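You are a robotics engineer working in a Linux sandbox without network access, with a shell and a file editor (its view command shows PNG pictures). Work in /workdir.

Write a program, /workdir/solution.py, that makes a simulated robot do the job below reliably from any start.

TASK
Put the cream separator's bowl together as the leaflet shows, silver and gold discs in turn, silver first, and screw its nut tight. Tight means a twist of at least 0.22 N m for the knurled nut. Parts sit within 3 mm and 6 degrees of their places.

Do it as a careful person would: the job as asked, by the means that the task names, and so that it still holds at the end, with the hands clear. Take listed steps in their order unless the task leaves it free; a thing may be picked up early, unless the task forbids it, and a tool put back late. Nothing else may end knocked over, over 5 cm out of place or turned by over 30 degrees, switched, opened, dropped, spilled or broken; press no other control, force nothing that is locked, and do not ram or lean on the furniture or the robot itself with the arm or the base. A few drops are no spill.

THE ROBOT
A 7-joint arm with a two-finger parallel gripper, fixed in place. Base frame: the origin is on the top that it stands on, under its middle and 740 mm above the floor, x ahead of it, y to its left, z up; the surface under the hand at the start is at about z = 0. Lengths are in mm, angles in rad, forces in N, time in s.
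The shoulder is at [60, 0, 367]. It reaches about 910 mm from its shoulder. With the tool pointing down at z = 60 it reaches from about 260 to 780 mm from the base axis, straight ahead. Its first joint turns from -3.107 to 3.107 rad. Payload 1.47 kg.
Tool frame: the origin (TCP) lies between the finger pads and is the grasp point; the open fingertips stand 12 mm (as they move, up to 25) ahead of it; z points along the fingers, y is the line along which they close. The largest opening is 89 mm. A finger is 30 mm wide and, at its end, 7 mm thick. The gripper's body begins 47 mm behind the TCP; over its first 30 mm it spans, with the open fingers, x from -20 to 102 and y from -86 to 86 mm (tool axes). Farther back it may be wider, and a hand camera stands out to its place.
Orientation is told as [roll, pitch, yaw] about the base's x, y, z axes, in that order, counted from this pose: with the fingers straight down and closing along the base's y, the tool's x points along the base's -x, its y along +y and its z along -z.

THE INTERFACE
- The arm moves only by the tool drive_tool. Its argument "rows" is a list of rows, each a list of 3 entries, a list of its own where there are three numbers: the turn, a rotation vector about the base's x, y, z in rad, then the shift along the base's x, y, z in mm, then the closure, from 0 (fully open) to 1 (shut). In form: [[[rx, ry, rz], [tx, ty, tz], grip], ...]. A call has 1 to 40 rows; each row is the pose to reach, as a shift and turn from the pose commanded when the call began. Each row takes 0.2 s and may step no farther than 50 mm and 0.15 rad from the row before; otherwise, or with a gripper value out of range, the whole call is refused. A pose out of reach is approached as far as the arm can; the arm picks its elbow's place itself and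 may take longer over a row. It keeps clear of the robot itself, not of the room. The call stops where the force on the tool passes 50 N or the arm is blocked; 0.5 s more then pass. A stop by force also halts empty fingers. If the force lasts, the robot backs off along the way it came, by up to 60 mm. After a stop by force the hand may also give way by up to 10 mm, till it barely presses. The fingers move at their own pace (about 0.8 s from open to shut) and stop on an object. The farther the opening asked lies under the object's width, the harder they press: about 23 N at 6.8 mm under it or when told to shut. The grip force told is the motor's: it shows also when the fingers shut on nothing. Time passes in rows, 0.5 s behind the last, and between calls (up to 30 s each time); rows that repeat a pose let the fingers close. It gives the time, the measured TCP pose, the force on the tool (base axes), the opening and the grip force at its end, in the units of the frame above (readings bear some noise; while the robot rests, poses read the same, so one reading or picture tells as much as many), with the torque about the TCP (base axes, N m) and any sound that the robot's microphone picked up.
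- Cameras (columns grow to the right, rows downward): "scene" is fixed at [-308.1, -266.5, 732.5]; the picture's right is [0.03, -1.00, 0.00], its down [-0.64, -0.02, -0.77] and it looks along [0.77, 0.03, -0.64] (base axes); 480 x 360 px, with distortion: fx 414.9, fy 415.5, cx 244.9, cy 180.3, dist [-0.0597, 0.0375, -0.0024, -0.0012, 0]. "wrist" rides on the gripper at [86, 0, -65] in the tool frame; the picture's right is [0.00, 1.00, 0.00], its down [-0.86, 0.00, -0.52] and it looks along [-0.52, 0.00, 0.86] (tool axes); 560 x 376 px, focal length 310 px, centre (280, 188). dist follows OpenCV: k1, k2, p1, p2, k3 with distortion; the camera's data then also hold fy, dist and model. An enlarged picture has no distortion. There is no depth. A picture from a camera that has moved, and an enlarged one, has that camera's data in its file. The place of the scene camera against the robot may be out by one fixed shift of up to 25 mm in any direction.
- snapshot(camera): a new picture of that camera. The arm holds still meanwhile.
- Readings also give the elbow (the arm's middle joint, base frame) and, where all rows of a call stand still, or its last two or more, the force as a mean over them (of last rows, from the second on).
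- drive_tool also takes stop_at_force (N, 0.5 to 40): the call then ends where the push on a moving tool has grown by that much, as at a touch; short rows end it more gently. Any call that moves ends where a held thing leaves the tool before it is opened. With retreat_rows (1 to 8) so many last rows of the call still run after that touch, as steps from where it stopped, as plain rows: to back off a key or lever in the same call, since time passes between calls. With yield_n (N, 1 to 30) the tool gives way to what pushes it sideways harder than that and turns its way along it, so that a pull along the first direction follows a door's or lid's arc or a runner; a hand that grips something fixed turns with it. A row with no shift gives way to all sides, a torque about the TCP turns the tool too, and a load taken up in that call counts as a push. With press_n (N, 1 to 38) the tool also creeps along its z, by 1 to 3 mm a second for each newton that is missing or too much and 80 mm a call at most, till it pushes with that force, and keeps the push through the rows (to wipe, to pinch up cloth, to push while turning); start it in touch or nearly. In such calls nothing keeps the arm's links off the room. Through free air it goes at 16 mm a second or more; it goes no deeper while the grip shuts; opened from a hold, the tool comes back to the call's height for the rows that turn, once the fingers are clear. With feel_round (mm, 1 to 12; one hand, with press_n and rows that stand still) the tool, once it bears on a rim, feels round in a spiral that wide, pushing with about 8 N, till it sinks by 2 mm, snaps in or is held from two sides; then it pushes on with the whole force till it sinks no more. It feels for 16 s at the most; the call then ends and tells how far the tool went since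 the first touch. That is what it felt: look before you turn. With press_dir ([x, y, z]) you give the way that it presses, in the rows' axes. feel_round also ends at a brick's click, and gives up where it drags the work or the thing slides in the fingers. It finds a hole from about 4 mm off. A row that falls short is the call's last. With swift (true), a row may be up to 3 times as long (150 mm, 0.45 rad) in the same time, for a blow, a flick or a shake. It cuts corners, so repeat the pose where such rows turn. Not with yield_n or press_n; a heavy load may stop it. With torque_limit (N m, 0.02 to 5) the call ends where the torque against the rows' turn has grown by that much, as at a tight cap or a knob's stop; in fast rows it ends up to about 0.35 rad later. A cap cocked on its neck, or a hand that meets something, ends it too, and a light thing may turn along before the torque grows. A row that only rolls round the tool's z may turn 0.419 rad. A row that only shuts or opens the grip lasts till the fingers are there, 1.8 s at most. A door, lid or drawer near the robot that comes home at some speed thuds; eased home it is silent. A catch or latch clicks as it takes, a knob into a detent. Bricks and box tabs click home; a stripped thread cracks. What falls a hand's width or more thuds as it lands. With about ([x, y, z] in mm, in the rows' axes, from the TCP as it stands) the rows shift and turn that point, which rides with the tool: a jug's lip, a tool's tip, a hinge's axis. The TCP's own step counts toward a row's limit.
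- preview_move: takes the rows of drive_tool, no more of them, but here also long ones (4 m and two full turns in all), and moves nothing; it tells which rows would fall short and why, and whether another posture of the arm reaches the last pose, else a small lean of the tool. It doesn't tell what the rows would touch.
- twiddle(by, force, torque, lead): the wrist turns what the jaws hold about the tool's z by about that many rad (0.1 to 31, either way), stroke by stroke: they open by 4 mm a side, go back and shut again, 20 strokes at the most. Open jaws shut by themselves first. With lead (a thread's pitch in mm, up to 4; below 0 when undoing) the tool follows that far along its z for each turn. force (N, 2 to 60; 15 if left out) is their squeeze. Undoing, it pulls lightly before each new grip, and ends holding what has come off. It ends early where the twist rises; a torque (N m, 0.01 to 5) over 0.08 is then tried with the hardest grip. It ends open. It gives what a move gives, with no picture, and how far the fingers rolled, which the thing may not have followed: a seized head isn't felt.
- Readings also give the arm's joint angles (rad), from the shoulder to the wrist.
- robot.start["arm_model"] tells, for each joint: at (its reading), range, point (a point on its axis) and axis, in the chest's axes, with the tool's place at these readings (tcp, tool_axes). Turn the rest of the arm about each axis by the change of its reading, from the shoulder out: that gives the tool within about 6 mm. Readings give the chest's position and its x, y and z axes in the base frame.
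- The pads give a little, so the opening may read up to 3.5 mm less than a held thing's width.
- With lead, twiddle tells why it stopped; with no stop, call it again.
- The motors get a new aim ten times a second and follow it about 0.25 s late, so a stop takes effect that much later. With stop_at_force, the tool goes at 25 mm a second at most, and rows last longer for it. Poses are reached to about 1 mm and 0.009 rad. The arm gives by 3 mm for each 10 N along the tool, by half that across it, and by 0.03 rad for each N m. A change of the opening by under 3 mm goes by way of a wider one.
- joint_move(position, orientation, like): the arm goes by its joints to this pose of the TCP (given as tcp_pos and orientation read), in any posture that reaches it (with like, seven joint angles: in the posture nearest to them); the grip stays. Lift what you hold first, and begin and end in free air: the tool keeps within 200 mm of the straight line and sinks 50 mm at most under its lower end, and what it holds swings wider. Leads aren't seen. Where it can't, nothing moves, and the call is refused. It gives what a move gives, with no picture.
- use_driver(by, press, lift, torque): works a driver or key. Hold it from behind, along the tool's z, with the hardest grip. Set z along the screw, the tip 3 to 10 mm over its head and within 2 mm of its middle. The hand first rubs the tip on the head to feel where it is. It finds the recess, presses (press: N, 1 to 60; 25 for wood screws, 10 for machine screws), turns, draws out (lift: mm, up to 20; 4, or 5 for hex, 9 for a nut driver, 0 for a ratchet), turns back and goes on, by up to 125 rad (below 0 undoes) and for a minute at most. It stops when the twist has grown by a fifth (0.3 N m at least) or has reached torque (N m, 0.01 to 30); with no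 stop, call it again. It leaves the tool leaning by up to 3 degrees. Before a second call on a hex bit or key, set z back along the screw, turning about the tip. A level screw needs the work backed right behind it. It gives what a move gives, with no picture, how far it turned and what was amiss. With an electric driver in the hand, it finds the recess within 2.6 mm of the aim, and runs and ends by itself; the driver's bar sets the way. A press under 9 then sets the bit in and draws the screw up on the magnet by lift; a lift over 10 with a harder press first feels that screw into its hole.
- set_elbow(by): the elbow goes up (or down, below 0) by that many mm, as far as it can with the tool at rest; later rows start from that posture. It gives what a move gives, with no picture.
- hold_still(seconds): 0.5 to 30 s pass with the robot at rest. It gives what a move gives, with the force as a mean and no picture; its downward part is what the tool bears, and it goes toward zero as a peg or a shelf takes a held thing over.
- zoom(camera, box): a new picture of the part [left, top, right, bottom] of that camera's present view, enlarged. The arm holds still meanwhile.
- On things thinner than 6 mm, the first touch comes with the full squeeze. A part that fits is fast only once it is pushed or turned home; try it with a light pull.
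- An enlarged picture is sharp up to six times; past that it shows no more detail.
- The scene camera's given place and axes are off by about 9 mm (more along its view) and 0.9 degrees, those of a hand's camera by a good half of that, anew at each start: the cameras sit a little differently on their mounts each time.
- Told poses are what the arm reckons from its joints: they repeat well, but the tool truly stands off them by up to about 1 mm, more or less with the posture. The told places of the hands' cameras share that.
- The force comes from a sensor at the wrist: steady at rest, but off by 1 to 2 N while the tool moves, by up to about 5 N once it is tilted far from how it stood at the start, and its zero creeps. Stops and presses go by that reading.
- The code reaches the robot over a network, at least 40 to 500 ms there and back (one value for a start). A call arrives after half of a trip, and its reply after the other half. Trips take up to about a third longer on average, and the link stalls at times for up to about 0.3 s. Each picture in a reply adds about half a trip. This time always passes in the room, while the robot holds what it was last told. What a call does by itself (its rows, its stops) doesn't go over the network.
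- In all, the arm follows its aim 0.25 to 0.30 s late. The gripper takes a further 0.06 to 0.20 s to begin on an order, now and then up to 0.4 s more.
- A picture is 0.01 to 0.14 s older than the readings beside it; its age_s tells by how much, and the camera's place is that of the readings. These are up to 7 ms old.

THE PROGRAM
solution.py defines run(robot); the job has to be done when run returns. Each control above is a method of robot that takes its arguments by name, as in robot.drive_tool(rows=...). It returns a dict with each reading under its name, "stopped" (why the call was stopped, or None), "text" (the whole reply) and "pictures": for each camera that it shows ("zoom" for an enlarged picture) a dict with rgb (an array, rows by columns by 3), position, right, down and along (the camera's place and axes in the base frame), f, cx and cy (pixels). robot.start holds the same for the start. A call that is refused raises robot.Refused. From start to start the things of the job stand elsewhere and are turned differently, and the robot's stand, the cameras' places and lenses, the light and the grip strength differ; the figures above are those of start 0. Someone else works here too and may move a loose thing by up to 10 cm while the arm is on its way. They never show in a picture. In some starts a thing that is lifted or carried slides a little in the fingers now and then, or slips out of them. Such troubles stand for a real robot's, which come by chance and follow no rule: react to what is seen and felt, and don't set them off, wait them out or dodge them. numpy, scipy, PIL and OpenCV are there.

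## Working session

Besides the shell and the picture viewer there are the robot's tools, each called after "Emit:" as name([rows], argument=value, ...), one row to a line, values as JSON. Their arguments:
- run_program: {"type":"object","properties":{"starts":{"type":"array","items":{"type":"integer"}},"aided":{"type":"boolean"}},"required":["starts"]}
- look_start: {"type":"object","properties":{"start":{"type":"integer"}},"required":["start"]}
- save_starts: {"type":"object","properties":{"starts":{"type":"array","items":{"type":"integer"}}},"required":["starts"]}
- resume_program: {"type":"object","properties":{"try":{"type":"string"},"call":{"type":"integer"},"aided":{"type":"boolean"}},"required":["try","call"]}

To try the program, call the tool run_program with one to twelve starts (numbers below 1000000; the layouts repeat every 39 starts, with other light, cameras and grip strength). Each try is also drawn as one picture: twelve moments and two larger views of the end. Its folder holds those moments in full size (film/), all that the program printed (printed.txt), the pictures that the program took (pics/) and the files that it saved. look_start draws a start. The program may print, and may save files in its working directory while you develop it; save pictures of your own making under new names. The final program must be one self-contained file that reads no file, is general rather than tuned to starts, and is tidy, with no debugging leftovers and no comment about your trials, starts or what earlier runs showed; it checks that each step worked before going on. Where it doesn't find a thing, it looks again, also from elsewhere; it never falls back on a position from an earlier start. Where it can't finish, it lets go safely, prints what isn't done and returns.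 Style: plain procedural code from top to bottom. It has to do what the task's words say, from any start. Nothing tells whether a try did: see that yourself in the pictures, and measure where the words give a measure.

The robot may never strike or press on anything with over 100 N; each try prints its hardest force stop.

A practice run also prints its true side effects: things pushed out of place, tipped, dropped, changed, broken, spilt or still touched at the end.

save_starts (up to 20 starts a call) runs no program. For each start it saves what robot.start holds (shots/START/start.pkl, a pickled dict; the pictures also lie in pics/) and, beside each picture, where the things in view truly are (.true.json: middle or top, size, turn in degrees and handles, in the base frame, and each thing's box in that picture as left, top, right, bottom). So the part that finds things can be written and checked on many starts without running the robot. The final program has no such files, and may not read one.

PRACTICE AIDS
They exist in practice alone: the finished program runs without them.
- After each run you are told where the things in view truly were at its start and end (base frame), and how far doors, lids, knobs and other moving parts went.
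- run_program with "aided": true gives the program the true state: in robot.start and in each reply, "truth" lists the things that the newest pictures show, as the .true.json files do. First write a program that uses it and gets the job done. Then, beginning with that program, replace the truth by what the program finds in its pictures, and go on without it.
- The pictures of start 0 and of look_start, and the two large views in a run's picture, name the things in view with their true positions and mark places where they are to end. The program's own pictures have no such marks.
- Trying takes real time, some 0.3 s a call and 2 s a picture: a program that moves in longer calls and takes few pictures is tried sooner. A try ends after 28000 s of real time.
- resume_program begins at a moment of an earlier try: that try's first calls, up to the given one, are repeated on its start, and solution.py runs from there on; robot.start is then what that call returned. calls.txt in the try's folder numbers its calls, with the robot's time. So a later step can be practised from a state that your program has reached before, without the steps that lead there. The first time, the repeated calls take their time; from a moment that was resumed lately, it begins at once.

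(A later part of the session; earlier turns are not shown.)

View /tmp/a.png

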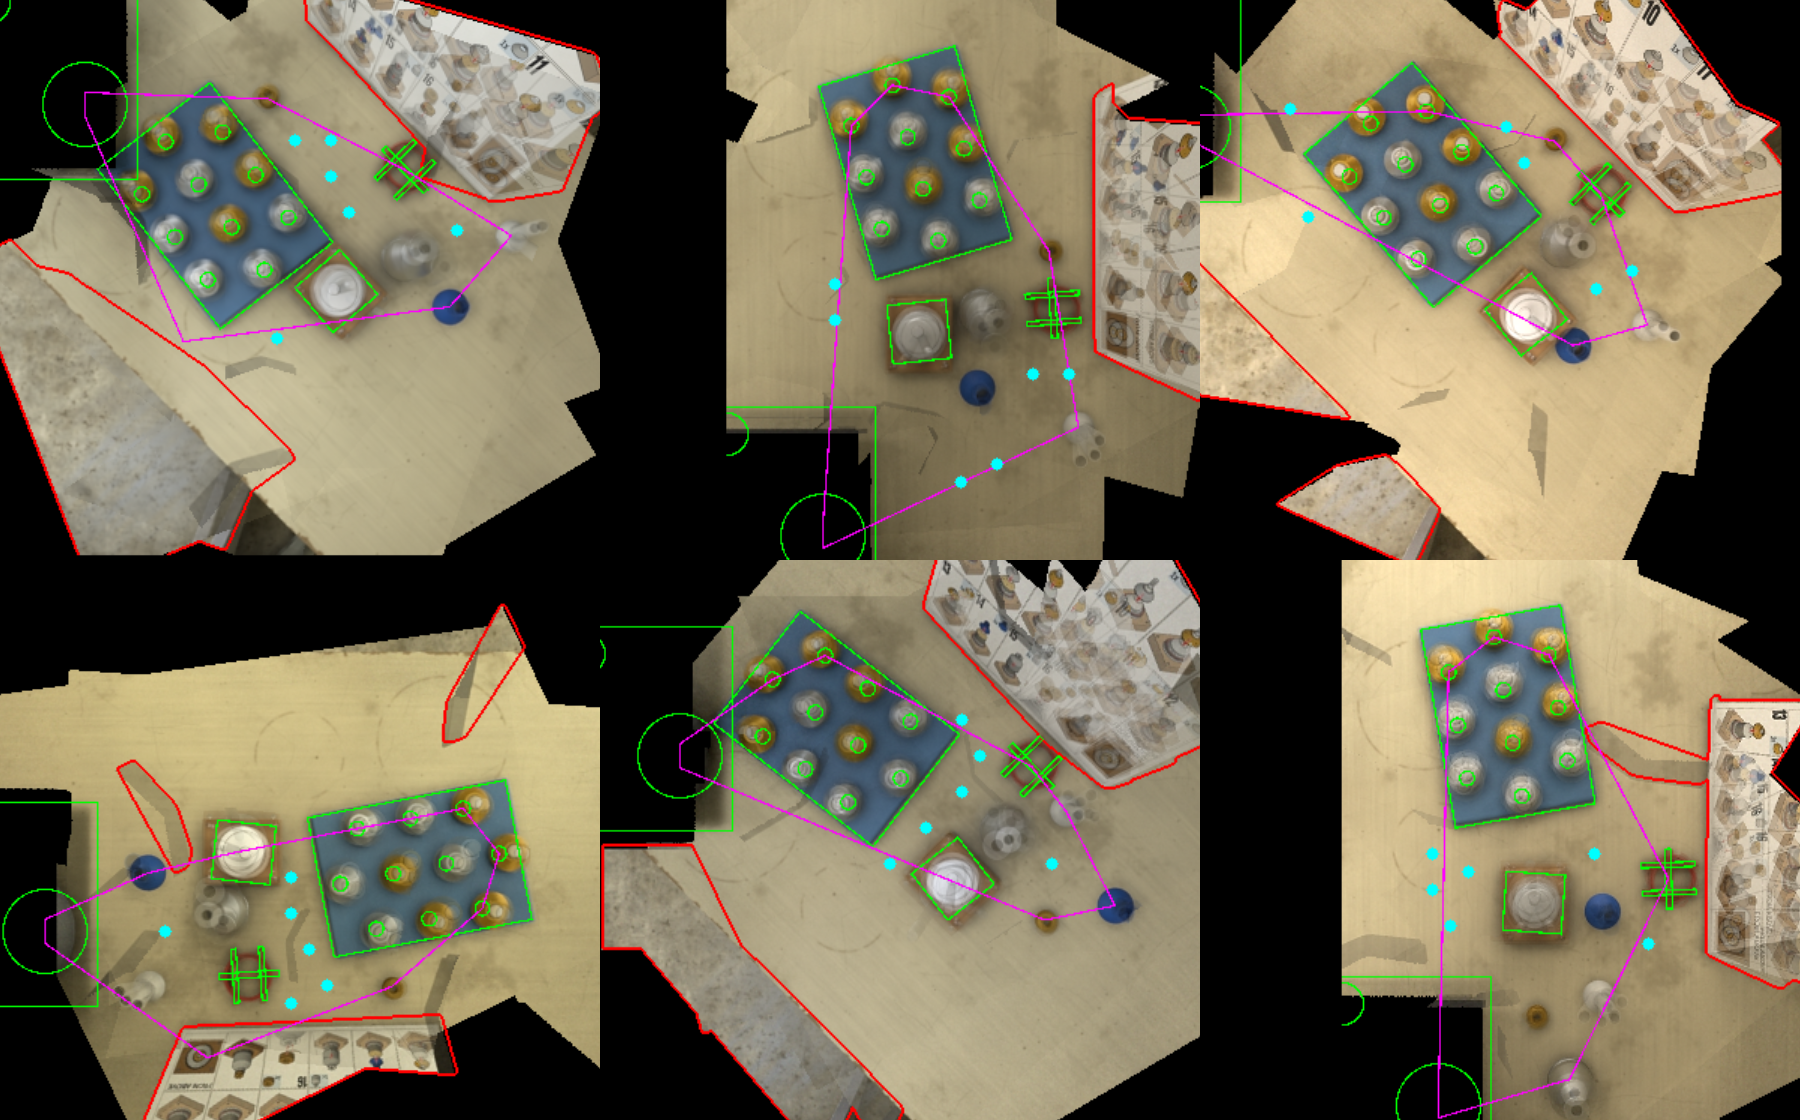

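```bash
cd /workdir; wc -l src/*.py my/*.py; cat src/00_head.py src/10_see.py
```

```text
   96 src/00_head.py
  270 src/10_see.py
  108 src/15_tumbled.py
  153 src/20_arm.py
  154 src/30_move.py
  243 src/40_find.py
  422 src/50_job.py
    5 my/a.py
    9 my/b.py
   10 my/cam.py
    9 my/cases.py
   29 my/dev.py
   37 my/exp2.py
   18 my/exp3.py
   53 my/exp_drop.py
   45 my/explib.py
   32 my/geo.py
   31 my/kin.py
   14 my/lib.py
   12 my/mont.py
   17 my/rep.py
   37 my/replay.py
   22 my/shots.py
   26 my/t.py
   29 my/tpose.py
 1881 total
"""Assemble the cream separator's bowl: ring, distributor, ten discs, necked disc, hood, nut.

Every part is a solid of revolution. It is found by fitting its circles to the edges in the hand
camera's pictures, measured again in the fingers beside the spindle, lowered by feel and checked
where it sits. Lengths are in mm, angles in rad.
"""
from itertools import product
from types import SimpleNamespace as Record

import cv2
import numpy as np
from scipy.optimize import least_squares, minimize
from scipy.spatial import ConvexHull
from scipy.spatial.transform import Rotation

UP = np.array([0.0, 0.0, 1.0])

# Shapes, as (radius, height over the foot): "body" is the outer profile, "edges" and "under" are the circles
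# that show as edges from above and from below, "creases" show from aside, and on "skin" the colour is read.
DISC = dict(body=[(30, 0), (30, 2), (15.3, 16.4), (11.4, 16.5)], edges=[(30, 1.6), (15.3, 16.4), (11.4, 16.4)],
            under=[(30, 0.4), (17, 14.4), (11.4, 15)], creases=[], skin=(23, 8.9), rests=24.2)
SHAPES = {
    "base": Record(body=[(39.5, 26), (39.5, 33), (32.4, 33.1), (32.4, 39), (31, 41), (7, 41.1), (7, 123), (5.4, 125)],
                   edges=[(39.3, 32.8), (5.6, 125)], skin=(47, 25), rests=0, colour="wood"),
    "ring": Record(body=[(38.5, 0), (38.5, 0.1)], edges=[(38.5, 2.4), (33.7, 2.4)], under=[(38.5, 1.6), (33.7, 1.6)],
                   creases=[], skin=(36.1, 4.2), rests=12, colour="red"),
    "distributor": Record(body=[(26, 0), (26, 3), (13.5, 16), (10.8, 16.1), (10.8, 59), (9.2, 62), (7.5, 62.1)],
                          edges=[(26, 2.5), (10.8, 59), (7.5, 62)], under=[(26, 0.5), (10.8, 59)],
                          creases=[(13.5, 16)], skin=(20, 9.3), rests=0, colour="grey"),
    "silver disc": Record(colour="grey", **DISC),
    "gold disc": Record(colour="gold", **DISC),
    "necked disc": Record(body=[(30, 0), (30, 2), (14.5, 17), (14.5, 33), (13.5, 34), (11.5, 34.1)],
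                          edges=[(30, 1.6), (14.3, 33.2), (11.5, 34)], under=[(30, 0.4), (11.5, 17)],
                          creases=[(14.5, 17)], skin=(23, 8.9), rests=0, colour="blue"),
    "hood": Record(body=[(36.6, 0), (36, 44), (18.6, 63), (18.6, 80), (17.6, 81), (7.6, 81.1)],
                   edges=[(36.6, 1), (18.3, 80.5), (7.6, 81)], under=[(36.6, 0.3), (33, 0), (33, 43)],
                   creases=[(36, 43), (18.6, 63)], skin=(13, 81), rests=0, colour="grey"),
    "nut": Record(body=[(6.8, -0.1), (16.8, 0), (16.8, 13), (16, 14), (6.8, 14.1)], edges=[(16.3, 13.7), (6.8, 14)],
                  under=[(16.3, -0.1), (6.8, -0.1), (16.8, 13)], creases=[(16.8, 0.5)], skin=(11.5, 14), rests=0, colour="gold"),
}
TWO_FACED = ("ring", "nut")
PLAIN_DISCS = ("silver disc", "gold disc")
ASSEMBLY = ["ring", "distributor", *PLAIN_DISCS * 5, "necked disc", "hood", "nut"]
SEATS = [33, 41] + [44 + 3.5 * k for k in range(11)] + [37, 118]
SPINDLE_TOP = 125.0
EDGE_FLOOR = 0.025

# The bench is mapped on a grid of square cells.
WORKSPACE = np.array([[-100.0, -750.0], [1050.0, 1000.0]])
CELL = 2.5
GROUND = np.dstack(np.meshgrid(*[np.arange(low, high, CELL) for low, high in WORKSPACE.T], 0.0)).astype(np.float32)

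# The robot. Obstacles are boxes: x, y, two half widths, yaw, a radius that pads them, and their top.
SHOULDER = np.array([60.0, 0.0])
PLATE, PLATE_TOP = np.array([[-140.0, -125.0], [147.0, 215.0]]), 100.0
ROBOT_BOXES = [[*PLATE.mean(0), *np.ptp(PLATE, axis=0) / 2, 0, 0, PLATE_TOP],
               [*SHOULDER, 0, 0, 0, 70, 330], [-100, 170, 0, 0, 0, 35, 1200]]
FINGERS_DOWN = np.diag([-1.0, 1.0, -1.0])
CAMERA = np.array([86.0, 0.0, -65.0])
CAMERA_DOWN = 0.54  # the hand's tilt at which its camera looks straight down
MOUNT_SPREAD = np.array([5.0, 5.0, 5.0, 0.01, 0.01, 0.01])
WIDEST = 89.0
HAND_TILTS = np.array([-0.78, 1.2])  # farther than this the hand meets the bench
AZIMUTHS = np.radians(np.arange(-175, 180, 10))
TRAVEL_HEIGHT = 190.0  # of the hand's lowest point
CARRY_HEIGHT = 142.0  # of the held part's lowest point
UNREACHABLE = 100.0

# Grasps for the way onto the spindle. The point of the part's axis at "level" over its foot comes to lie at
# x and y in the tool's axes, "depth" behind the fingertips. The hand leans by "tilt", so that the spindle passes
# between its body and its camera. The part is let go "falls" above its seat.
LEAN = 0.66
DISC_GRASP = Record(level=1, x=-6, ys=[0], depth=6, width=60, opening=76, release=72, tilt=LEAN, falls=7)
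GRASPS = {
    "ring": Record(level=2, x=-8, ys=[-36, 36], depth=6, width=4, opening=22, release=14, tilt=LEAN, falls=14.5),
    "distributor": Record(level=50, x=0, ys=[0], depth=10, width=21.6, opening=48, release=40, tilt=LEAN, falls=0),
    "silver disc": DISC_GRASP,
    "gold disc": DISC_GRASP,
    "necked disc": Record(level=30, x=-4, ys=[0], depth=7, width=29, opening=52, release=45, tilt=LEAN, falls=0),
    "hood": Record(level=76.5, x=-4, ys=[0], depth=7, width=37.2, opening=60, release=55, tilt=LEAN, falls=0),
    "nut": Record(level=9, x=0, ys=[0], depth=5.5, width=33.5, opening=55, release=50, tilt=0.0, falls=0),
}

# Where a part that lies awkwardly can be pinched, as (level, width, the level under which it is wider),
# and the most that it may lean when let go if it is to fall on its foot.
PINCHES = {
    "ring": [(2, 4, -np.inf)],
    "distributor": [(48, 21.6, 17), (1.5, 52, -np.inf)],
    "silver disc": [(1, 60, -np.inf)],
    "gold disc": [(1, 60, -np.inf)],
    "necked disc": [(31, 29, 17), (1, 60, -np.inf)],
    "hood": [(77, 37.2, 63), (32, 72, -np.inf)],
    "nut": [(7, 33.5, -np.inf)],
}
RIGHTS_ITSELF = {"ring": 1.0, "distributor": 0.6, "silver disc": 1.3, "gold disc": 1.3, "necked disc": 1.0,
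                 "hood": 0.5, "nut": 0.7}


# ---------------------------------------------------------------- pictures

def turn(vector):
    return Rotation.from_rotvec(vector).as_matrix()


def unit(vector):
    return vector / np.linalg.norm(vector, axis=-1, keepdims=True)


def make_view(picture, mount=np.zeros(6)):
    """A picture with its camera, corrected by the mount's shift and turn (camera axes)."""
    told = Rotation.from_matrix([picture["right"], picture["down"], picture["along"]]).as_matrix()
    rgb = np.asarray(picture["rgb"])[..., :3].astype(np.float32)
    view = Record(rgb=rgb, told=(np.array(picture["position"], float), told), dist=picture.get("dist"),
                  f=np.array([picture["f"], picture.get("fy") or picture["f"]]),
                  middle=np.array([picture["cx"], picture["cy"]]), clear=np.ones(rgb.shape[:2], np.float32),
                  soft=cv2.GaussianBlur(np.log(rgb + 25), (0, 0), 0.9))
    remount(view, mount)
    return view


def remount(view, mount):
    position, axes = view.told
    view.position = position + mount[:3] @ axes
    view.axes = turn(mount[3:]).T @ axes


def project(view, points):
    local = (points - view.position) @ view.axes.T
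    xy = local[..., :2] / np.maximum(local[..., 2:], 5.0)
    if view.dist is not None:
        k1, k2, p1, p2 = view.dist[:4]
        x, y = np.clip(xy[..., 0], -2, 2), np.clip(xy[..., 1], -2, 2)
        r2 = x * x + y * y
        grow = 1 + k1 * r2 + k2 * r2 * r2
        xy = np.stack([x * grow + 2 * p1 * x * y + p2 * (r2 + 2 * x * x),
                       y * grow + p1 * (r2 + 2 * y * y) + 2 * p2 * x * y], -1)
    return xy * view.f + view.middle


def ground_point(view, pixel, height):
    ray = np.r_[(np.asarray(pixel) - view.middle) / view.f, 1.0] @ view.axes
    return view.position + ray * (height - view.position[2]) / min(ray[2], -0.2)


def sample(image, pixels, border=cv2.BORDER_CONSTANT):
    grid = pixels.astype(np.float32)
    if grid.ndim == 2:
        return cv2.remap(image, grid[None], None, cv2.INTER_LINEAR, borderMode=border)[0]
    return cv2.remap(image, grid, None, cv2.INTER_LINEAR, borderMode=border)


def chroma(rgb):
    """Redness and blueness against green, whatever the brightness."""
    level = np.log(rgb + 6.0)
    return np.stack([level[..., 0] - level[..., 1], level[..., 2] - level[..., 1]], -1)


def bench_tint(view):
    """The chroma of the bench top, the commonest bright warm colour; other colours are judged against it."""
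    rgb = view.rgb[view.clear > 0]
    tints = chroma(rgb)
    warm = (tints[:, 0] - tints[:, 1] > 0.08) & (rgb[:, 1] > np.percentile(rgb[:, 1], 35))
    counts, red, blue = np.histogram2d(*tints[warm].T, bins=80, range=[(-0.4, 0.4), (-0.8, 0.0)])
    i, j = np.unravel_index(cv2.GaussianBlur(counts, (0, 0), 2).argmax(), counts.shape)
    return np.array([red[i], blue[j]]) + 0.005


def has_colour(tint, colour):
    red, blue = tint[..., 0], tint[..., 1]
    return {"grey": (blue > 0.03) & (blue < 0.55) & (np.abs(red) < 0.2),
            "gold": (blue < -0.3) & (red > 0.03) & (red < 0.45),
            "blue": (blue > 0.54) & (red < -0.25),
            "red": (red > 0.35) & (blue > -0.25),
            "wood": (red > 0.12) & (red < 0.5) & (blue < 0.0)}[colour]


# ---------------------------------------------------------------- finding round parts

def circle(radius, height, count, phase=0.0):
    angles = np.linspace(0, 2 * np.pi, count, endpoint=False) + phase
    return np.stack([radius * np.cos(angles), radius * np.sin(angles), np.full(count, float(height))], -1)


def frame_of(axis):
    """The shortest turn that takes the vertical to this axis."""
    side = np.cross(UP, axis)
    size = np.linalg.norm(side)
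    return turn(side / size * np.arctan2(size, axis[2])) if size > 1e-6 else np.diag([1.0, axis[2], axis[2]])


def hidden_by(part, points, eye):
    """Which of these points the part's wall hides from the eye."""
    frame = frame_of(part.axis)
    local = (points - part.foot) @ frame
    rays = unit((eye - part.foot) @ frame - local)
    body = np.array(SHAPES[part.kind].body) - [0.3, 0]
    (radii, lows), (widenings, rises) = body[:-1].T, np.diff(body, axis=0).T
    wall, slope = radii + (local[:, 2:] - lows) * widenings / rises, rays[:, 2:] * widenings / rises
    a, b, c = ((u[:, :2] * v[:, :2]).sum(1, keepdims=True) - less
               for u, v, less in ((rays, rays, slope ** 2), (local, rays, wall * slope), (local, local, wall ** 2)))
    meets = b * b > a * c
    distances = (np.multiply.outer([1, -1], np.sqrt(meets * (b * b - a * c))) - b) / (a + 1e-12)
    heights = local[:, 2:] + distances * rays[:, 2:] - lows
    return (meets & (distances > 0.8) & (heights >= 0) & (heights <= rises)).any((0, 2))


def circle_lines(circles):
    rings = [circle(radius, height, int(24 + 1.2 * radius)) for radius, height in circles]
    return [(ring, unit(np.cross(UP, ring))) for ring in rings]


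def flank_lines(kind, eye):
    """The straight lines along which the part's wall turns away from an eye that is given in its axes."""
    body, lines = np.array(SHAPES[kind].body), []
    for (radius, low), (widening, rise) in zip(body, np.diff(body, axis=0)):
        cosine = (radius + widening / rise * (eye[2] - low)) / (np.hypot(*eye[:2]) + 1e-6)
        if rise > 5 and abs(cosine) < 1:
            for angle in np.arctan2(eye[1], eye[0]) + np.arccos(cosine) * np.array([1, -1]):
                outward = np.array([np.cos(angle), np.sin(angle), 0])
                along, shares = widening * outward + rise * UP, np.linspace(0.1, 0.9, int(rise / 2.5) + 2)
                lines.append((radius * outward + low * UP + np.outer(shares, along), np.outer(shares > 0, unit(along))))
    return lines


def outline(view, part, others=(), circles=None):
    """The visible points of the part's edges with their tangents and line numbers, and the share that is visible.

    The edges are these circles, else those of an upright part, or all that a tumbled one shows.
    """
    shape, frame = SHAPES[part.kind], frame_of(part.axis)
    eye = (view.position - part.foot) @ frame
    if circles is None and getattr(part, "tumbled", False):
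        lines = circle_lines(shape.edges + shape.creases if unit(eye)[2] > -0.25 else shape.under)
        lines += flank_lines(part.kind, eye)
    else:
        lines = circle_lines(circles or shape.edges)
    points, tangents = (np.vstack(column) @ frame.T for column in zip(*lines))
    points += part.foot
    which = np.concatenate([np.full(len(line), k) for k, (line, _) in enumerate(lines)])
    seen = sample(view.clear, project(view, points)) > 0.99
    for body in (part, *others):
        seen &= ~hidden_by(body, points, view.position)
    return points[seen], tangents[seen], which[seen], seen.mean()


def find_edges(view, points, tangents, reach):
    """The best edge within reach (pixels) across each model point: its pixel, normal and strength."""
    pixels = project(view, points)
    along = unit(project(view, points + 0.05 * tangents) - pixels)
    normals = np.stack([along[:, 1], -along[:, 0]], -1)
    steps = np.arange(-np.ceil(reach) - 1, np.ceil(reach) + 1.1, 0.5)
    line = pixels[:, None] + steps[None, :, None] * normals[:, None]
    profile = sum(sample(view.soft, line + k * along[:, None], cv2.BORDER_REPLICATE) for k in (-1.5, 0, 1.5)) / 3
    slope = np.linalg.norm(profile[:, 2:] - profile[:, :-2], axis=-1)
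    before, here, after = slope[:, :-2], slope[:, 1:-1], slope[:, 2:]
    peaks = (here >= before) & (here > after)
    worth = peaks * np.sqrt(here) * np.exp(-0.7 * (steps[2:-2] / reach) ** 2)
    rows, best = np.arange(len(points)), worth.argmax(1)
    before, here, after = before[rows, best], here[rows, best], after[rows, best]
    offset = steps[2:-2][best] + 0.25 * (before - after) / np.minimum(before - 2 * here + after, -1e-6)
    return pixels + offset[:, None] * normals, normals, here * peaks[rows, best]


def fit_part(views, guess, freedom=(50, 50, 0.01, 1e-4), reaches=(4, 2.5, 1.2, 0.8), others=(), circles=None):
    """Move a guessed part till its edges lie on those of the pictures.

    freedom: how far it may plausibly be off in x, y, z and tilt; reaches: search widths in mm.
    The result's support is the share of its visible outline that the pictures confirm.
    """
    part = Record(**{**vars(guess), "support": 0.0, "shown": 0.0})
    spread, change = np.array([*freedom, freedom[3]], float), np.zeros(5)

    def frame(change):
        return frame_of(guess.axis) @ turn([change[3], change[4], 0])

    def misses(change):
        foot, axes = guess.foot + change[:3], frame(change)
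        return np.concatenate([((project(view, foot + points @ axes.T) - pixels) * normals).sum(1)
                               for view, points, pixels, normals in matches])

    for reach in reaches:
        matches, facts, shown = [], [], []
        for number, view in enumerate(views):
            points, tangents, which, share = outline(view, part, others, circles)
            shown.append(share)
            if len(points) >= 12:
                scale = view.f[0] / max((part.foot - view.position) @ view.axes[2], 30.0)
                pixels, normals, strength = find_edges(view, points, tangents, max(reach * scale, 1.5))
                matches.append((view, (points - part.foot) @ frame(change), pixels, normals))
                facts.append([strength > EDGE_FLOOR, which + 100 * number, np.full(len(which), scale)])
        part.shown = np.mean(shown)
        if not matches:
            return part
        firm, which, scale = np.hstack(facts)
        tolerance = np.maximum(0.25 * reach * scale, 0.4)
        for _ in range(4):
            miss = misses(change)
            slopes = np.stack([(misses(change + 1e-3 * e) - miss) * 1e3 for e in np.eye(5)], -1)
            weights = firm / (1 + (miss / tolerance) ** 2) / tolerance ** 2 / 4
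            change -= np.linalg.solve((slopes.T * weights) @ slopes + np.diag(spread ** -2),
                                      (slopes.T * weights) @ miss + change / spread ** 2)
        part.foot, part.axis = guess.foot + change[:3], frame(change) @ UP
    good = firm * (np.abs(misses(change)) < np.maximum(0.55 * reaches[-1] * scale, 0.9))
    part.support = float(np.mean([good[which == k].mean() for k in set(which) if (which == k).sum() > 5] or [0]))
    return part


def shows_colour(views, part, others=()):
    """Whether the pictures have the part's colour where the part would be."""
    points = part.foot + circle(*SHAPES[part.kind].skin, 48) @ frame_of(part.axis).T
    tints = []
    for view in views:
        pixels = project(view, points)
        seen = sample(view.clear, pixels) > 0.99
        for other in others:
            seen &= ~hidden_by(other, points, view.position)
        tints += list(chroma(sample(view.rgb, pixels))[seen] - view.tint)
    return len(tints) > 3 and bool(has_colour(np.median(tints, axis=0), SHAPES[part.kind].colour))


def roundness_maps(view, corner, size, cell, circles):
    """For each circle (radius, height), how well it fits the picture round each cell of a level grid."""
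    x, y = np.meshgrid(corner[0] + cell * np.arange(size[0]), corner[1] + cell * np.arange(size[1]))
    maps = []
    for radius, height in circles:
        pixels = project(view, np.stack([x, y, np.full(x.shape, height)], -1))
        level = sample(view.soft, pixels, cv2.BORDER_REPLICATE)
        gx, gy = (cv2.Sobel(level, cv2.CV_32F, i, 1 - i, scale=0.125) for i in (1, 0))
        xx, yy, xy = (gx * gx).sum(-1), (gy * gy).sum(-1), (gx * gy).sum(-1)
        weight = sample(view.clear, pixels) / (xx + yy + 0.03 ** 2)
        half = int(radius / cell) + 3
        u, v = np.meshgrid(*[np.arange(-half, half + 1.0)] * 2)
        band = np.exp(-(np.hypot(u, v) - radius / cell) ** 2)
        band /= band.sum() * np.maximum(u * u + v * v, 1)
        maps.append(cv2.filter2D((xx - yy) * weight, -1, band * (u * u - v * v), borderType=cv2.BORDER_CONSTANT)
                    + cv2.filter2D(2 * xy * weight, -1, band * 2 * u * v, borderType=cv2.BORDER_CONSTANT))
    return maps


def detect(view, kind, near=None, within=0.0, height=None, least=0.55):
    """The upright parts of this kind in the picture (or near a place), the surest first."""
    shape = SHAPES[kind]
    height = shape.rests if height is None else height
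    rows, columns = view.clear.shape
    seen = np.array([ground_point(view, (u, v), height)[:2] for u in (0, columns) for v in (0, rows)])
    low, high = np.maximum(seen.min(0), WORKSPACE[0]), np.minimum(seen.max(0), WORKSPACE[1])
    if near is not None:
        low, high = np.maximum(low, near[:2] - within - 45), np.minimum(high, near[:2] + within + 45)
    if (high - low).min() < 30:
        return []
    cell = float(np.clip(0.9 * (view.position[2] - height) / view.f[0], 0.8, 1.8))
    size = ((high - low) / cell).astype(int)
    score = np.mean(roundness_maps(view, low, size, cell, [(r, z + height) for r, z in shape.edges]), axis=0)
    peaks = np.argwhere((score == cv2.dilate(score, np.ones((15, 15)))) & (score > 0.3))
    found = []
    for row, column in sorted(peaks.tolist(), key=lambda p: -score[p[0], p[1]])[:24]:
        guess = Record(kind=kind, foot=np.r_[low + cell * np.array([column, row]), height], axis=UP)
        if near is not None and np.linalg.norm(guess.foot[:2] - near[:2]) > within:
            continue
        if not shows_colour([view], guess):
            continue
        part = fit_part([view], guess, (50, 50, 2, 1e-4), (2.5, 1.2, 0.8))
        part.score = (part.support + float(score[row, column])) / 2
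        if part.score > least and part.shown > 0.4:
            found.append(part)
    return sorted(found, key=lambda part: -part.score)
```

```bash
cd /workdir; cat src/15_tumbled.py src/20_arm.py
```

```text
# ---------------------------------------------------------------- finding a part that has tumbled

def height_of(kind):
    return max(SHAPES[kind].body[-1][1], 4.0)


def radius_of(kind):
    return max(radius for radius, _ in SHAPES[kind].body)


def reach_of(kind):
    return np.hypot(radius_of(kind), height_of(kind) / 2)


def middle_of(part):
    return part.foot + height_of(part.kind) / 2 * part.axis


def surface_of(part):
    """Points round the corners of the part's profile."""
    return part.foot + np.vstack([circle(*corner, 24) for corner in SHAPES[part.kind].body]) @ frame_of(part.axis).T


def coloured(view, colour):
    """Where the picture has this colour."""
    return has_colour(chroma(cv2.GaussianBlur(view.rgb, (0, 0), 1)) - view.tint, colour) & (view.clear > 0)


def covered(view, blocks):
    """Where the picture shows any of these convex sets of points."""
    mask = np.zeros(view.clear.shape, np.uint8)
    for block in blocks:
        block = block[(block - view.position) @ view.axes[2] > 20]
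        if len(block):
            cv2.fillConvexPoly(mask, cv2.convexHull(project(view, block).round().astype(np.int32)), 1)
    return mask > 0


def edge_field(view, colour, place, cell, half):
    """The directions of the edges near this colour, as doubled angles, on a coarse square round a place."""
    step = cell * view.f[0] / ((place - view.position) @ view.axes[2])
    level = cv2.GaussianBlur(view.soft, (0, 0), 0.3 * step)
    gx, gy = (cv2.Sobel(level, cv2.CV_32F, i, 1 - i, scale=0.125 * step) for i in (1, 0))
    xx, yy, xy = (gx * gx).sum(-1), (gy * gy).sum(-1), (gx * gy).sum(-1)
    near = cv2.GaussianBlur(coloured(view, colour).astype(np.float32), (0, 0), 2 * step)
    field = np.dstack([xx - yy, 2 * xy]) * (np.clip(0.3 + 4 * near, 0, 1) * view.clear / (xx + yy + 0.05 ** 2))[..., None]
    corner = project(view, place) - half * step
    grid = corner + step * np.dstack(np.meshgrid(*[np.arange(2 * half + 1)] * 2))
    return sample(cv2.GaussianBlur(field, (0, 0), 0.9 * step), grid), corner, step


def pose_guesses(views, kind, place, known):
    """The likeliest poses of a part near a place, whichever way it lies."""
    size = int(reach_of(kind) / 1.2) + 2
    fields = [edge_field(view, SHAPES[kind].colour, place, 1.5, size + 42) for view in views]
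    steps = np.arange(-44, 44.1, 2)
    middles = (place + np.stack(np.meshgrid(steps, steps, steps[8:-4]), -1)).reshape(-1, len(steps), 3)
    taken = sum(np.linalg.norm(middles - middle_of(other), axis=-1) < 4.5 for other in known)
    lookups = [(project(view, middles) - corner) / step - size for view, (_, corner, step) in zip(views, fields)]
    ups = 1 - np.arange(0.5, 400) / 200
    rounds = np.arange(400) * np.pi * (3 - 5 ** 0.5)
    guesses = []
    for axis in np.c_[np.sqrt(1 - ups ** 2)[:, None] * np.c_[np.cos(rounds), np.sin(rounds)], ups]:
        part = Record(kind=kind, foot=place - height_of(kind) / 2 * axis, axis=axis, tumbled=True)
        score = -1.0 * (middles[..., 2] < place[2] - surface_of(part)[:, 2].min() - 4) - taken
        for view, (field, _, step), lookup in zip(views, fields, lookups):
            points, tangents, _, _ = outline(view, part)
            along = project(view, points + tangents) - project(view, points)
            columns, rows = np.clip(((project(view, points) - project(view, place)) / step).round() + size, 0, 2 * size).T
            template = np.zeros((2 * size + 1, 2 * size + 1, 2), np.float32)
            angles = 2 * np.arctan2(along[:, 0], -along[:, 1])
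            template[rows.astype(int), columns.astype(int)] = np.c_[np.cos(angles), np.sin(angles)]
            fit = cv2.matchTemplate(field, template, cv2.TM_CCORR) / (template.any(-1).sum() + 30)
            score += sample(fit, lookup) / len(views)
        part.foot, part.score = part.foot + middles.reshape(-1, 3)[score.argmax()] - place, score.max()
        guesses.append(part)
    distinct = []
    for part in sorted(guesses, key=lambda part: -part.score):
        if all(part.axis @ other.axis < 0.96 or np.linalg.norm(part.foot - other.foot) > 12 for other in distinct):
            distinct.append(part)
    return distinct[:12]


def settled(part):
    """Take a two-faced part as face up, and one that is all but upright or on the bench as being so."""
    if part.kind in TWO_FACED and part.axis[2] < 0:
        part.foot, part.axis = part.foot + height_of(part.kind) * part.axis, -part.axis
    if abs(part.axis[2]) > 0.997:
        part.axis = np.sign(part.axis[2]) * UP
    lowest, rests = surface_of(part)[:, 2].min(), SHAPES[part.kind].rests
    if part.axis[2] == 1 and abs(lowest - rests - 1) < 4:
        part.foot[2], part.tumbled = rests, False
    elif lowest < 4.5:
        part.foot[2] -= lowest
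    return part


def tumbled_in(views, kind, place, others):
    """The part of this kind that the pictures show near a place, unless it is one of the others; or None."""
    known = [other for other in others if other.kind == kind]
    fits = [fit_part(views, guess, (20, 20, 20, 0.5), (5, 3, 2, 1.5), others)
            for guess in pose_guesses(views, kind, place, known)]
    fits = [part for part in fits if part.shown > 0.3 and surface_of(part)[:, 2].min() > -5
            and shows_colour(views, part, others)
            and all(np.linalg.norm(middle_of(part) - middle_of(other)) > 5 for other in known)]
    return max(fits, key=lambda part: part.support, default=None)


# ---------------------------------------------------------------- the arm

def wrapped(angle):
    return (angle + np.pi) % (2 * np.pi) - np.pi


def heading_of(point):
    return np.arctan2(point[..., 1] - SHOULDER[1], point[..., 0] - SHOULDER[0])


def hand_axes(azimuth, tilt):
    """The tool's axes with the camera toward this azimuth, and the wrist leaning away from it by tilt."""
    return turn(np.multiply.outer(azimuth - np.pi, UP)) @ turn([0, tilt, 0]) @ FINGERS_DOWN


def finger_tip(width):
    """How far the fingertips stand ahead of the TCP at this opening."""
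    return np.interp(width, [0, 20, 34, 45, 60, 75, 89], [23.6, 24.4, 23.8, 22.8, 20.4, 16.6, 11.5])


def arm_model(start):
    model, chest = start["arm_model"], np.array(start["chest position"])
    return Record(at=np.array(model["at"]), range=np.array(model["range"]), points=model["point"] + chest,
                  axes=unit(np.array(model["axis"])), tcp=model["tcp"] + chest,
                  tool=Rotation.from_matrix(np.transpose(model["tool_axes"])).as_matrix())


def arm_frames(arm, angles):
    """Joint points, joint axes, TCPs and tool axes for rows of joint angles."""
    rotation, shift, points, axes = np.tile(np.eye(3), (len(angles), 1, 1)), 0.0, [], []
    for point, axis, change in zip(arm.points, arm.axes, (angles - arm.at).T):
        points.append(rotation @ point + shift)
        axes.append(rotation @ axis)
        rotation = rotation @ turn(np.outer(change, axis))
        shift = points[-1] - rotation @ point
    return np.stack(points, 1), np.stack(axes, 1), rotation @ arm.tcp + shift, rotation @ arm.tool


def solve_arm(arm, tcps, tools):
    """Elbow-up joint angles for rows of tool poses, and by how much each falls short."""
    heading = heading_of(tcps)
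    lean = tools[:, 0, 2] * np.cos(heading) + tools[:, 1, 2] * np.sin(heading)
    angles = np.tile([0, 0.6, 0, 2.1, 0, 0.0, 0], (len(tcps), 1))
    angles[:, 0], angles[:, 5] = heading, 0.9 - lean
    angles[:, 6] = wrapped(heading - np.arctan2(tools[:, 1, 0], tools[:, 0, 0]))
    for step in range(50):
        points, axes, tcp, tool = arm_frames(arm, angles)
        miss = np.c_[(tcps - tcp) / 300, Rotation.from_matrix(tools @ tool.transpose(0, 2, 1)).as_rotvec()]
        slopes = np.concatenate([np.cross(axes, tcp[:, None] - points) / 300, axes], -1)
        beyond = angles - np.clip(angles, *(arm.range + [0.3, -0.3]).T)
        near_limit, swivel = 0.01 * (beyond != 0) * (step < 44), np.eye(7)[2] * 6e-4 * (step < 44)
        damping = (near_limit + swivel + 3e-4)[:, None] * np.eye(7)
        change = np.linalg.solve(slopes @ slopes.transpose(0, 2, 1) + damping, slopes @ miss[..., None]
                                 - (near_limit * beyond + swivel * angles)[..., None])[..., 0]
        change /= np.maximum(np.abs(change).max(1, keepdims=True) / 0.3, 1)
        angles = np.clip(angles + change, *(arm.range + [0.04, -0.04]).T)
    return angles, 300 * np.linalg.norm(miss, axis=1)


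def hand_balls(width):
    """Balls (x, y, z, radius in tool axes) that fill the hand at this opening; the pads come first."""
    tip, side = finger_tip(width), width / 2
    half = [(x, side + 3.5, tip - back, 4.5) for x in (-11, 0, 11) for back in (4.5, 17, 30)]
    half += [(0, side + 6, tip - 45, 14), (0, side + 19, tip - 60, 13), (0, side + 29, tip - 75, 14),
             (3, 26, -71, 25), (0, 20, -105, 34)]
    pairs = [(x, sign * y, z, radius) for x, y, z, radius in half for sign in (1, -1)]
    return np.array(pairs + [(3, 0, -70, 24), (-38, 0, -101, 25), (91, 0, -76, 26), (62, 0, -102, 15),
                             (0, 0, -150, 46), (0, 0, -200, 50)])


def boxes_of(part):
    """Round columns that cover a part."""
    radii, heights = np.array(SHAPES[part.kind].body).T
    levels = np.linspace(heights[0], heights[-1], 6 + 6 * (heights[-1] > 50))
    levels = np.unique(np.r_[heights[:-1], levels].round())
    radii = np.interp(levels, heights, radii)
    middles = part.foot + np.outer(levels, part.axis)
    return np.c_[middles[:, :2], np.zeros((len(levels), 3)), radii, middles[:, 2] + 1 + radii * np.hypot(*part.axis[:2])]


def obstacles(job, skip=()):
    standing = [part for part in job.parts + job.bowl if not any(part is other for other in skip)]
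    return np.vstack([job.fixtures + job.rest] + [boxes_of(part) for part in standing])


def corner_gap(one, other):
    """The distance to a corner, from the distances to its two faces; below zero inside."""
    return np.hypot(np.maximum(one, 0), np.maximum(other, 0)) + np.minimum(np.maximum(one, other), 0)


def beside(points, boxes):
    """The level distance from each point to each box."""
    x, y = points[..., None, 0] - boxes[:, 0], points[..., None, 1] - boxes[:, 1]
    cos, sin = np.cos(boxes[:, 4]), np.sin(boxes[:, 4])
    return corner_gap(np.abs(x * cos + y * sin) - boxes[:, 2], np.abs(y * cos - x * sin) - boxes[:, 3]) - boxes[:, 5]


def beyond_area(job, points):
    return (points[..., :2] @ job.area[:, :2].T + job.area[:, 2]).max(-1)


def before_leaflet(job, points):
    return sample(job.leaflet, (points[..., :2] - WORKSPACE[0]) / CELL, cv2.BORDER_REPLICATE)


def crowding(job, balls, radii, boxes, may_touch_bench=0):
    """For rows of balls, a cost for their nearness to things, and how deep they would go into one.

    The leaflet leans away from its lower edge. Over what lies beyond the known area a funnel is kept free.
    """
    height = balls[..., 2]
    near = (beside(balls.mean(1), boxes) < 260).any(0)
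    things = corner_gap(beside(balls, boxes[near]), height[..., None] - boxes[near, 6])
    leaflet = 0.87 * (before_leaflet(job, balls) + 0.55 * np.minimum(height, 270)) + np.maximum(height - 270, 0)
    bench = height + 30 * (np.arange(len(radii)) < may_touch_bench)
    funnel = np.minimum(65 + 0.6 * height, 230) - beyond_area(job, balls)
    room = (np.dstack([funnel, leaflet, bench, things]) - radii[:, None]).min(1)
    depth = np.maximum(-room[:, 1:].min(1), 0)
    return np.linalg.norm(np.maximum(22 - room, 0) ** 2, axis=1) / 50 + 15 * (room.min(1) < 0) + 6 * depth, depth


def hand_crowding(job, tcps, tools, width, boxes):
    hand = hand_balls(width)
    return crowding(job, tcps[:, None] + hand[:, :3] @ tools.transpose(0, 2, 1), hand[:, 3], boxes, may_touch_bench=18)


def rate_arm(job, tcps, tools, boxes):
    """Joint angles for rows of tool poses and a cost for each: reach, the forearm's room, limits, easy postures."""
    angles, short = solve_arm(job.arm, tcps, tools)
    points, share = arm_frames(job.arm, angles)[0], np.linspace(0, 1, 6)[:, None]
    forearm = points[:, None, 5] * (1 - share) + points[:, None, 3] * share
    margin = np.minimum(angles - job.arm.range[:, 0], job.arm.range[:, 1] - angles).min(1)
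    cost = (UNREACHABLE * (short > 1) + short + crowding(job, forearm, np.full(6, 58), boxes)[0]
            + 20 * np.maximum(0.3 - margin, 0) + 6 * np.maximum(0.45 - angles[:, 5], 0)
            + 6 * np.maximum(0.9 - angles[:, 3], 0) + 6 * np.maximum(-0.5 - angles[:, 1], 0)
            + 2 * np.abs(angles[:, 2]) + 0.3 * np.abs(angles[:, 6]))
    return angles, cost


def rate_poses(job, tcps, tools, width, skip=()):
    """Joint angles and the whole cost for rows of tool poses."""
    boxes = obstacles(job, skip)
    angles, cost = rate_arm(job, tcps, tools, boxes)
    return angles, cost + hand_crowding(job, tcps, tools, width, boxes)[0]


def overhead(tcps, tools):
    """These TCPs, raised or lowered till the hand is just above everything."""
    hand = hand_balls(45)
    lowest = (tools[..., 2, :] @ hand[:, :3].T - hand[:, 3]).min(-1)
    return tcps * [1, 1, 0] + np.multiply.outer(TRAVEL_HEIGHT - lowest, UP)
```

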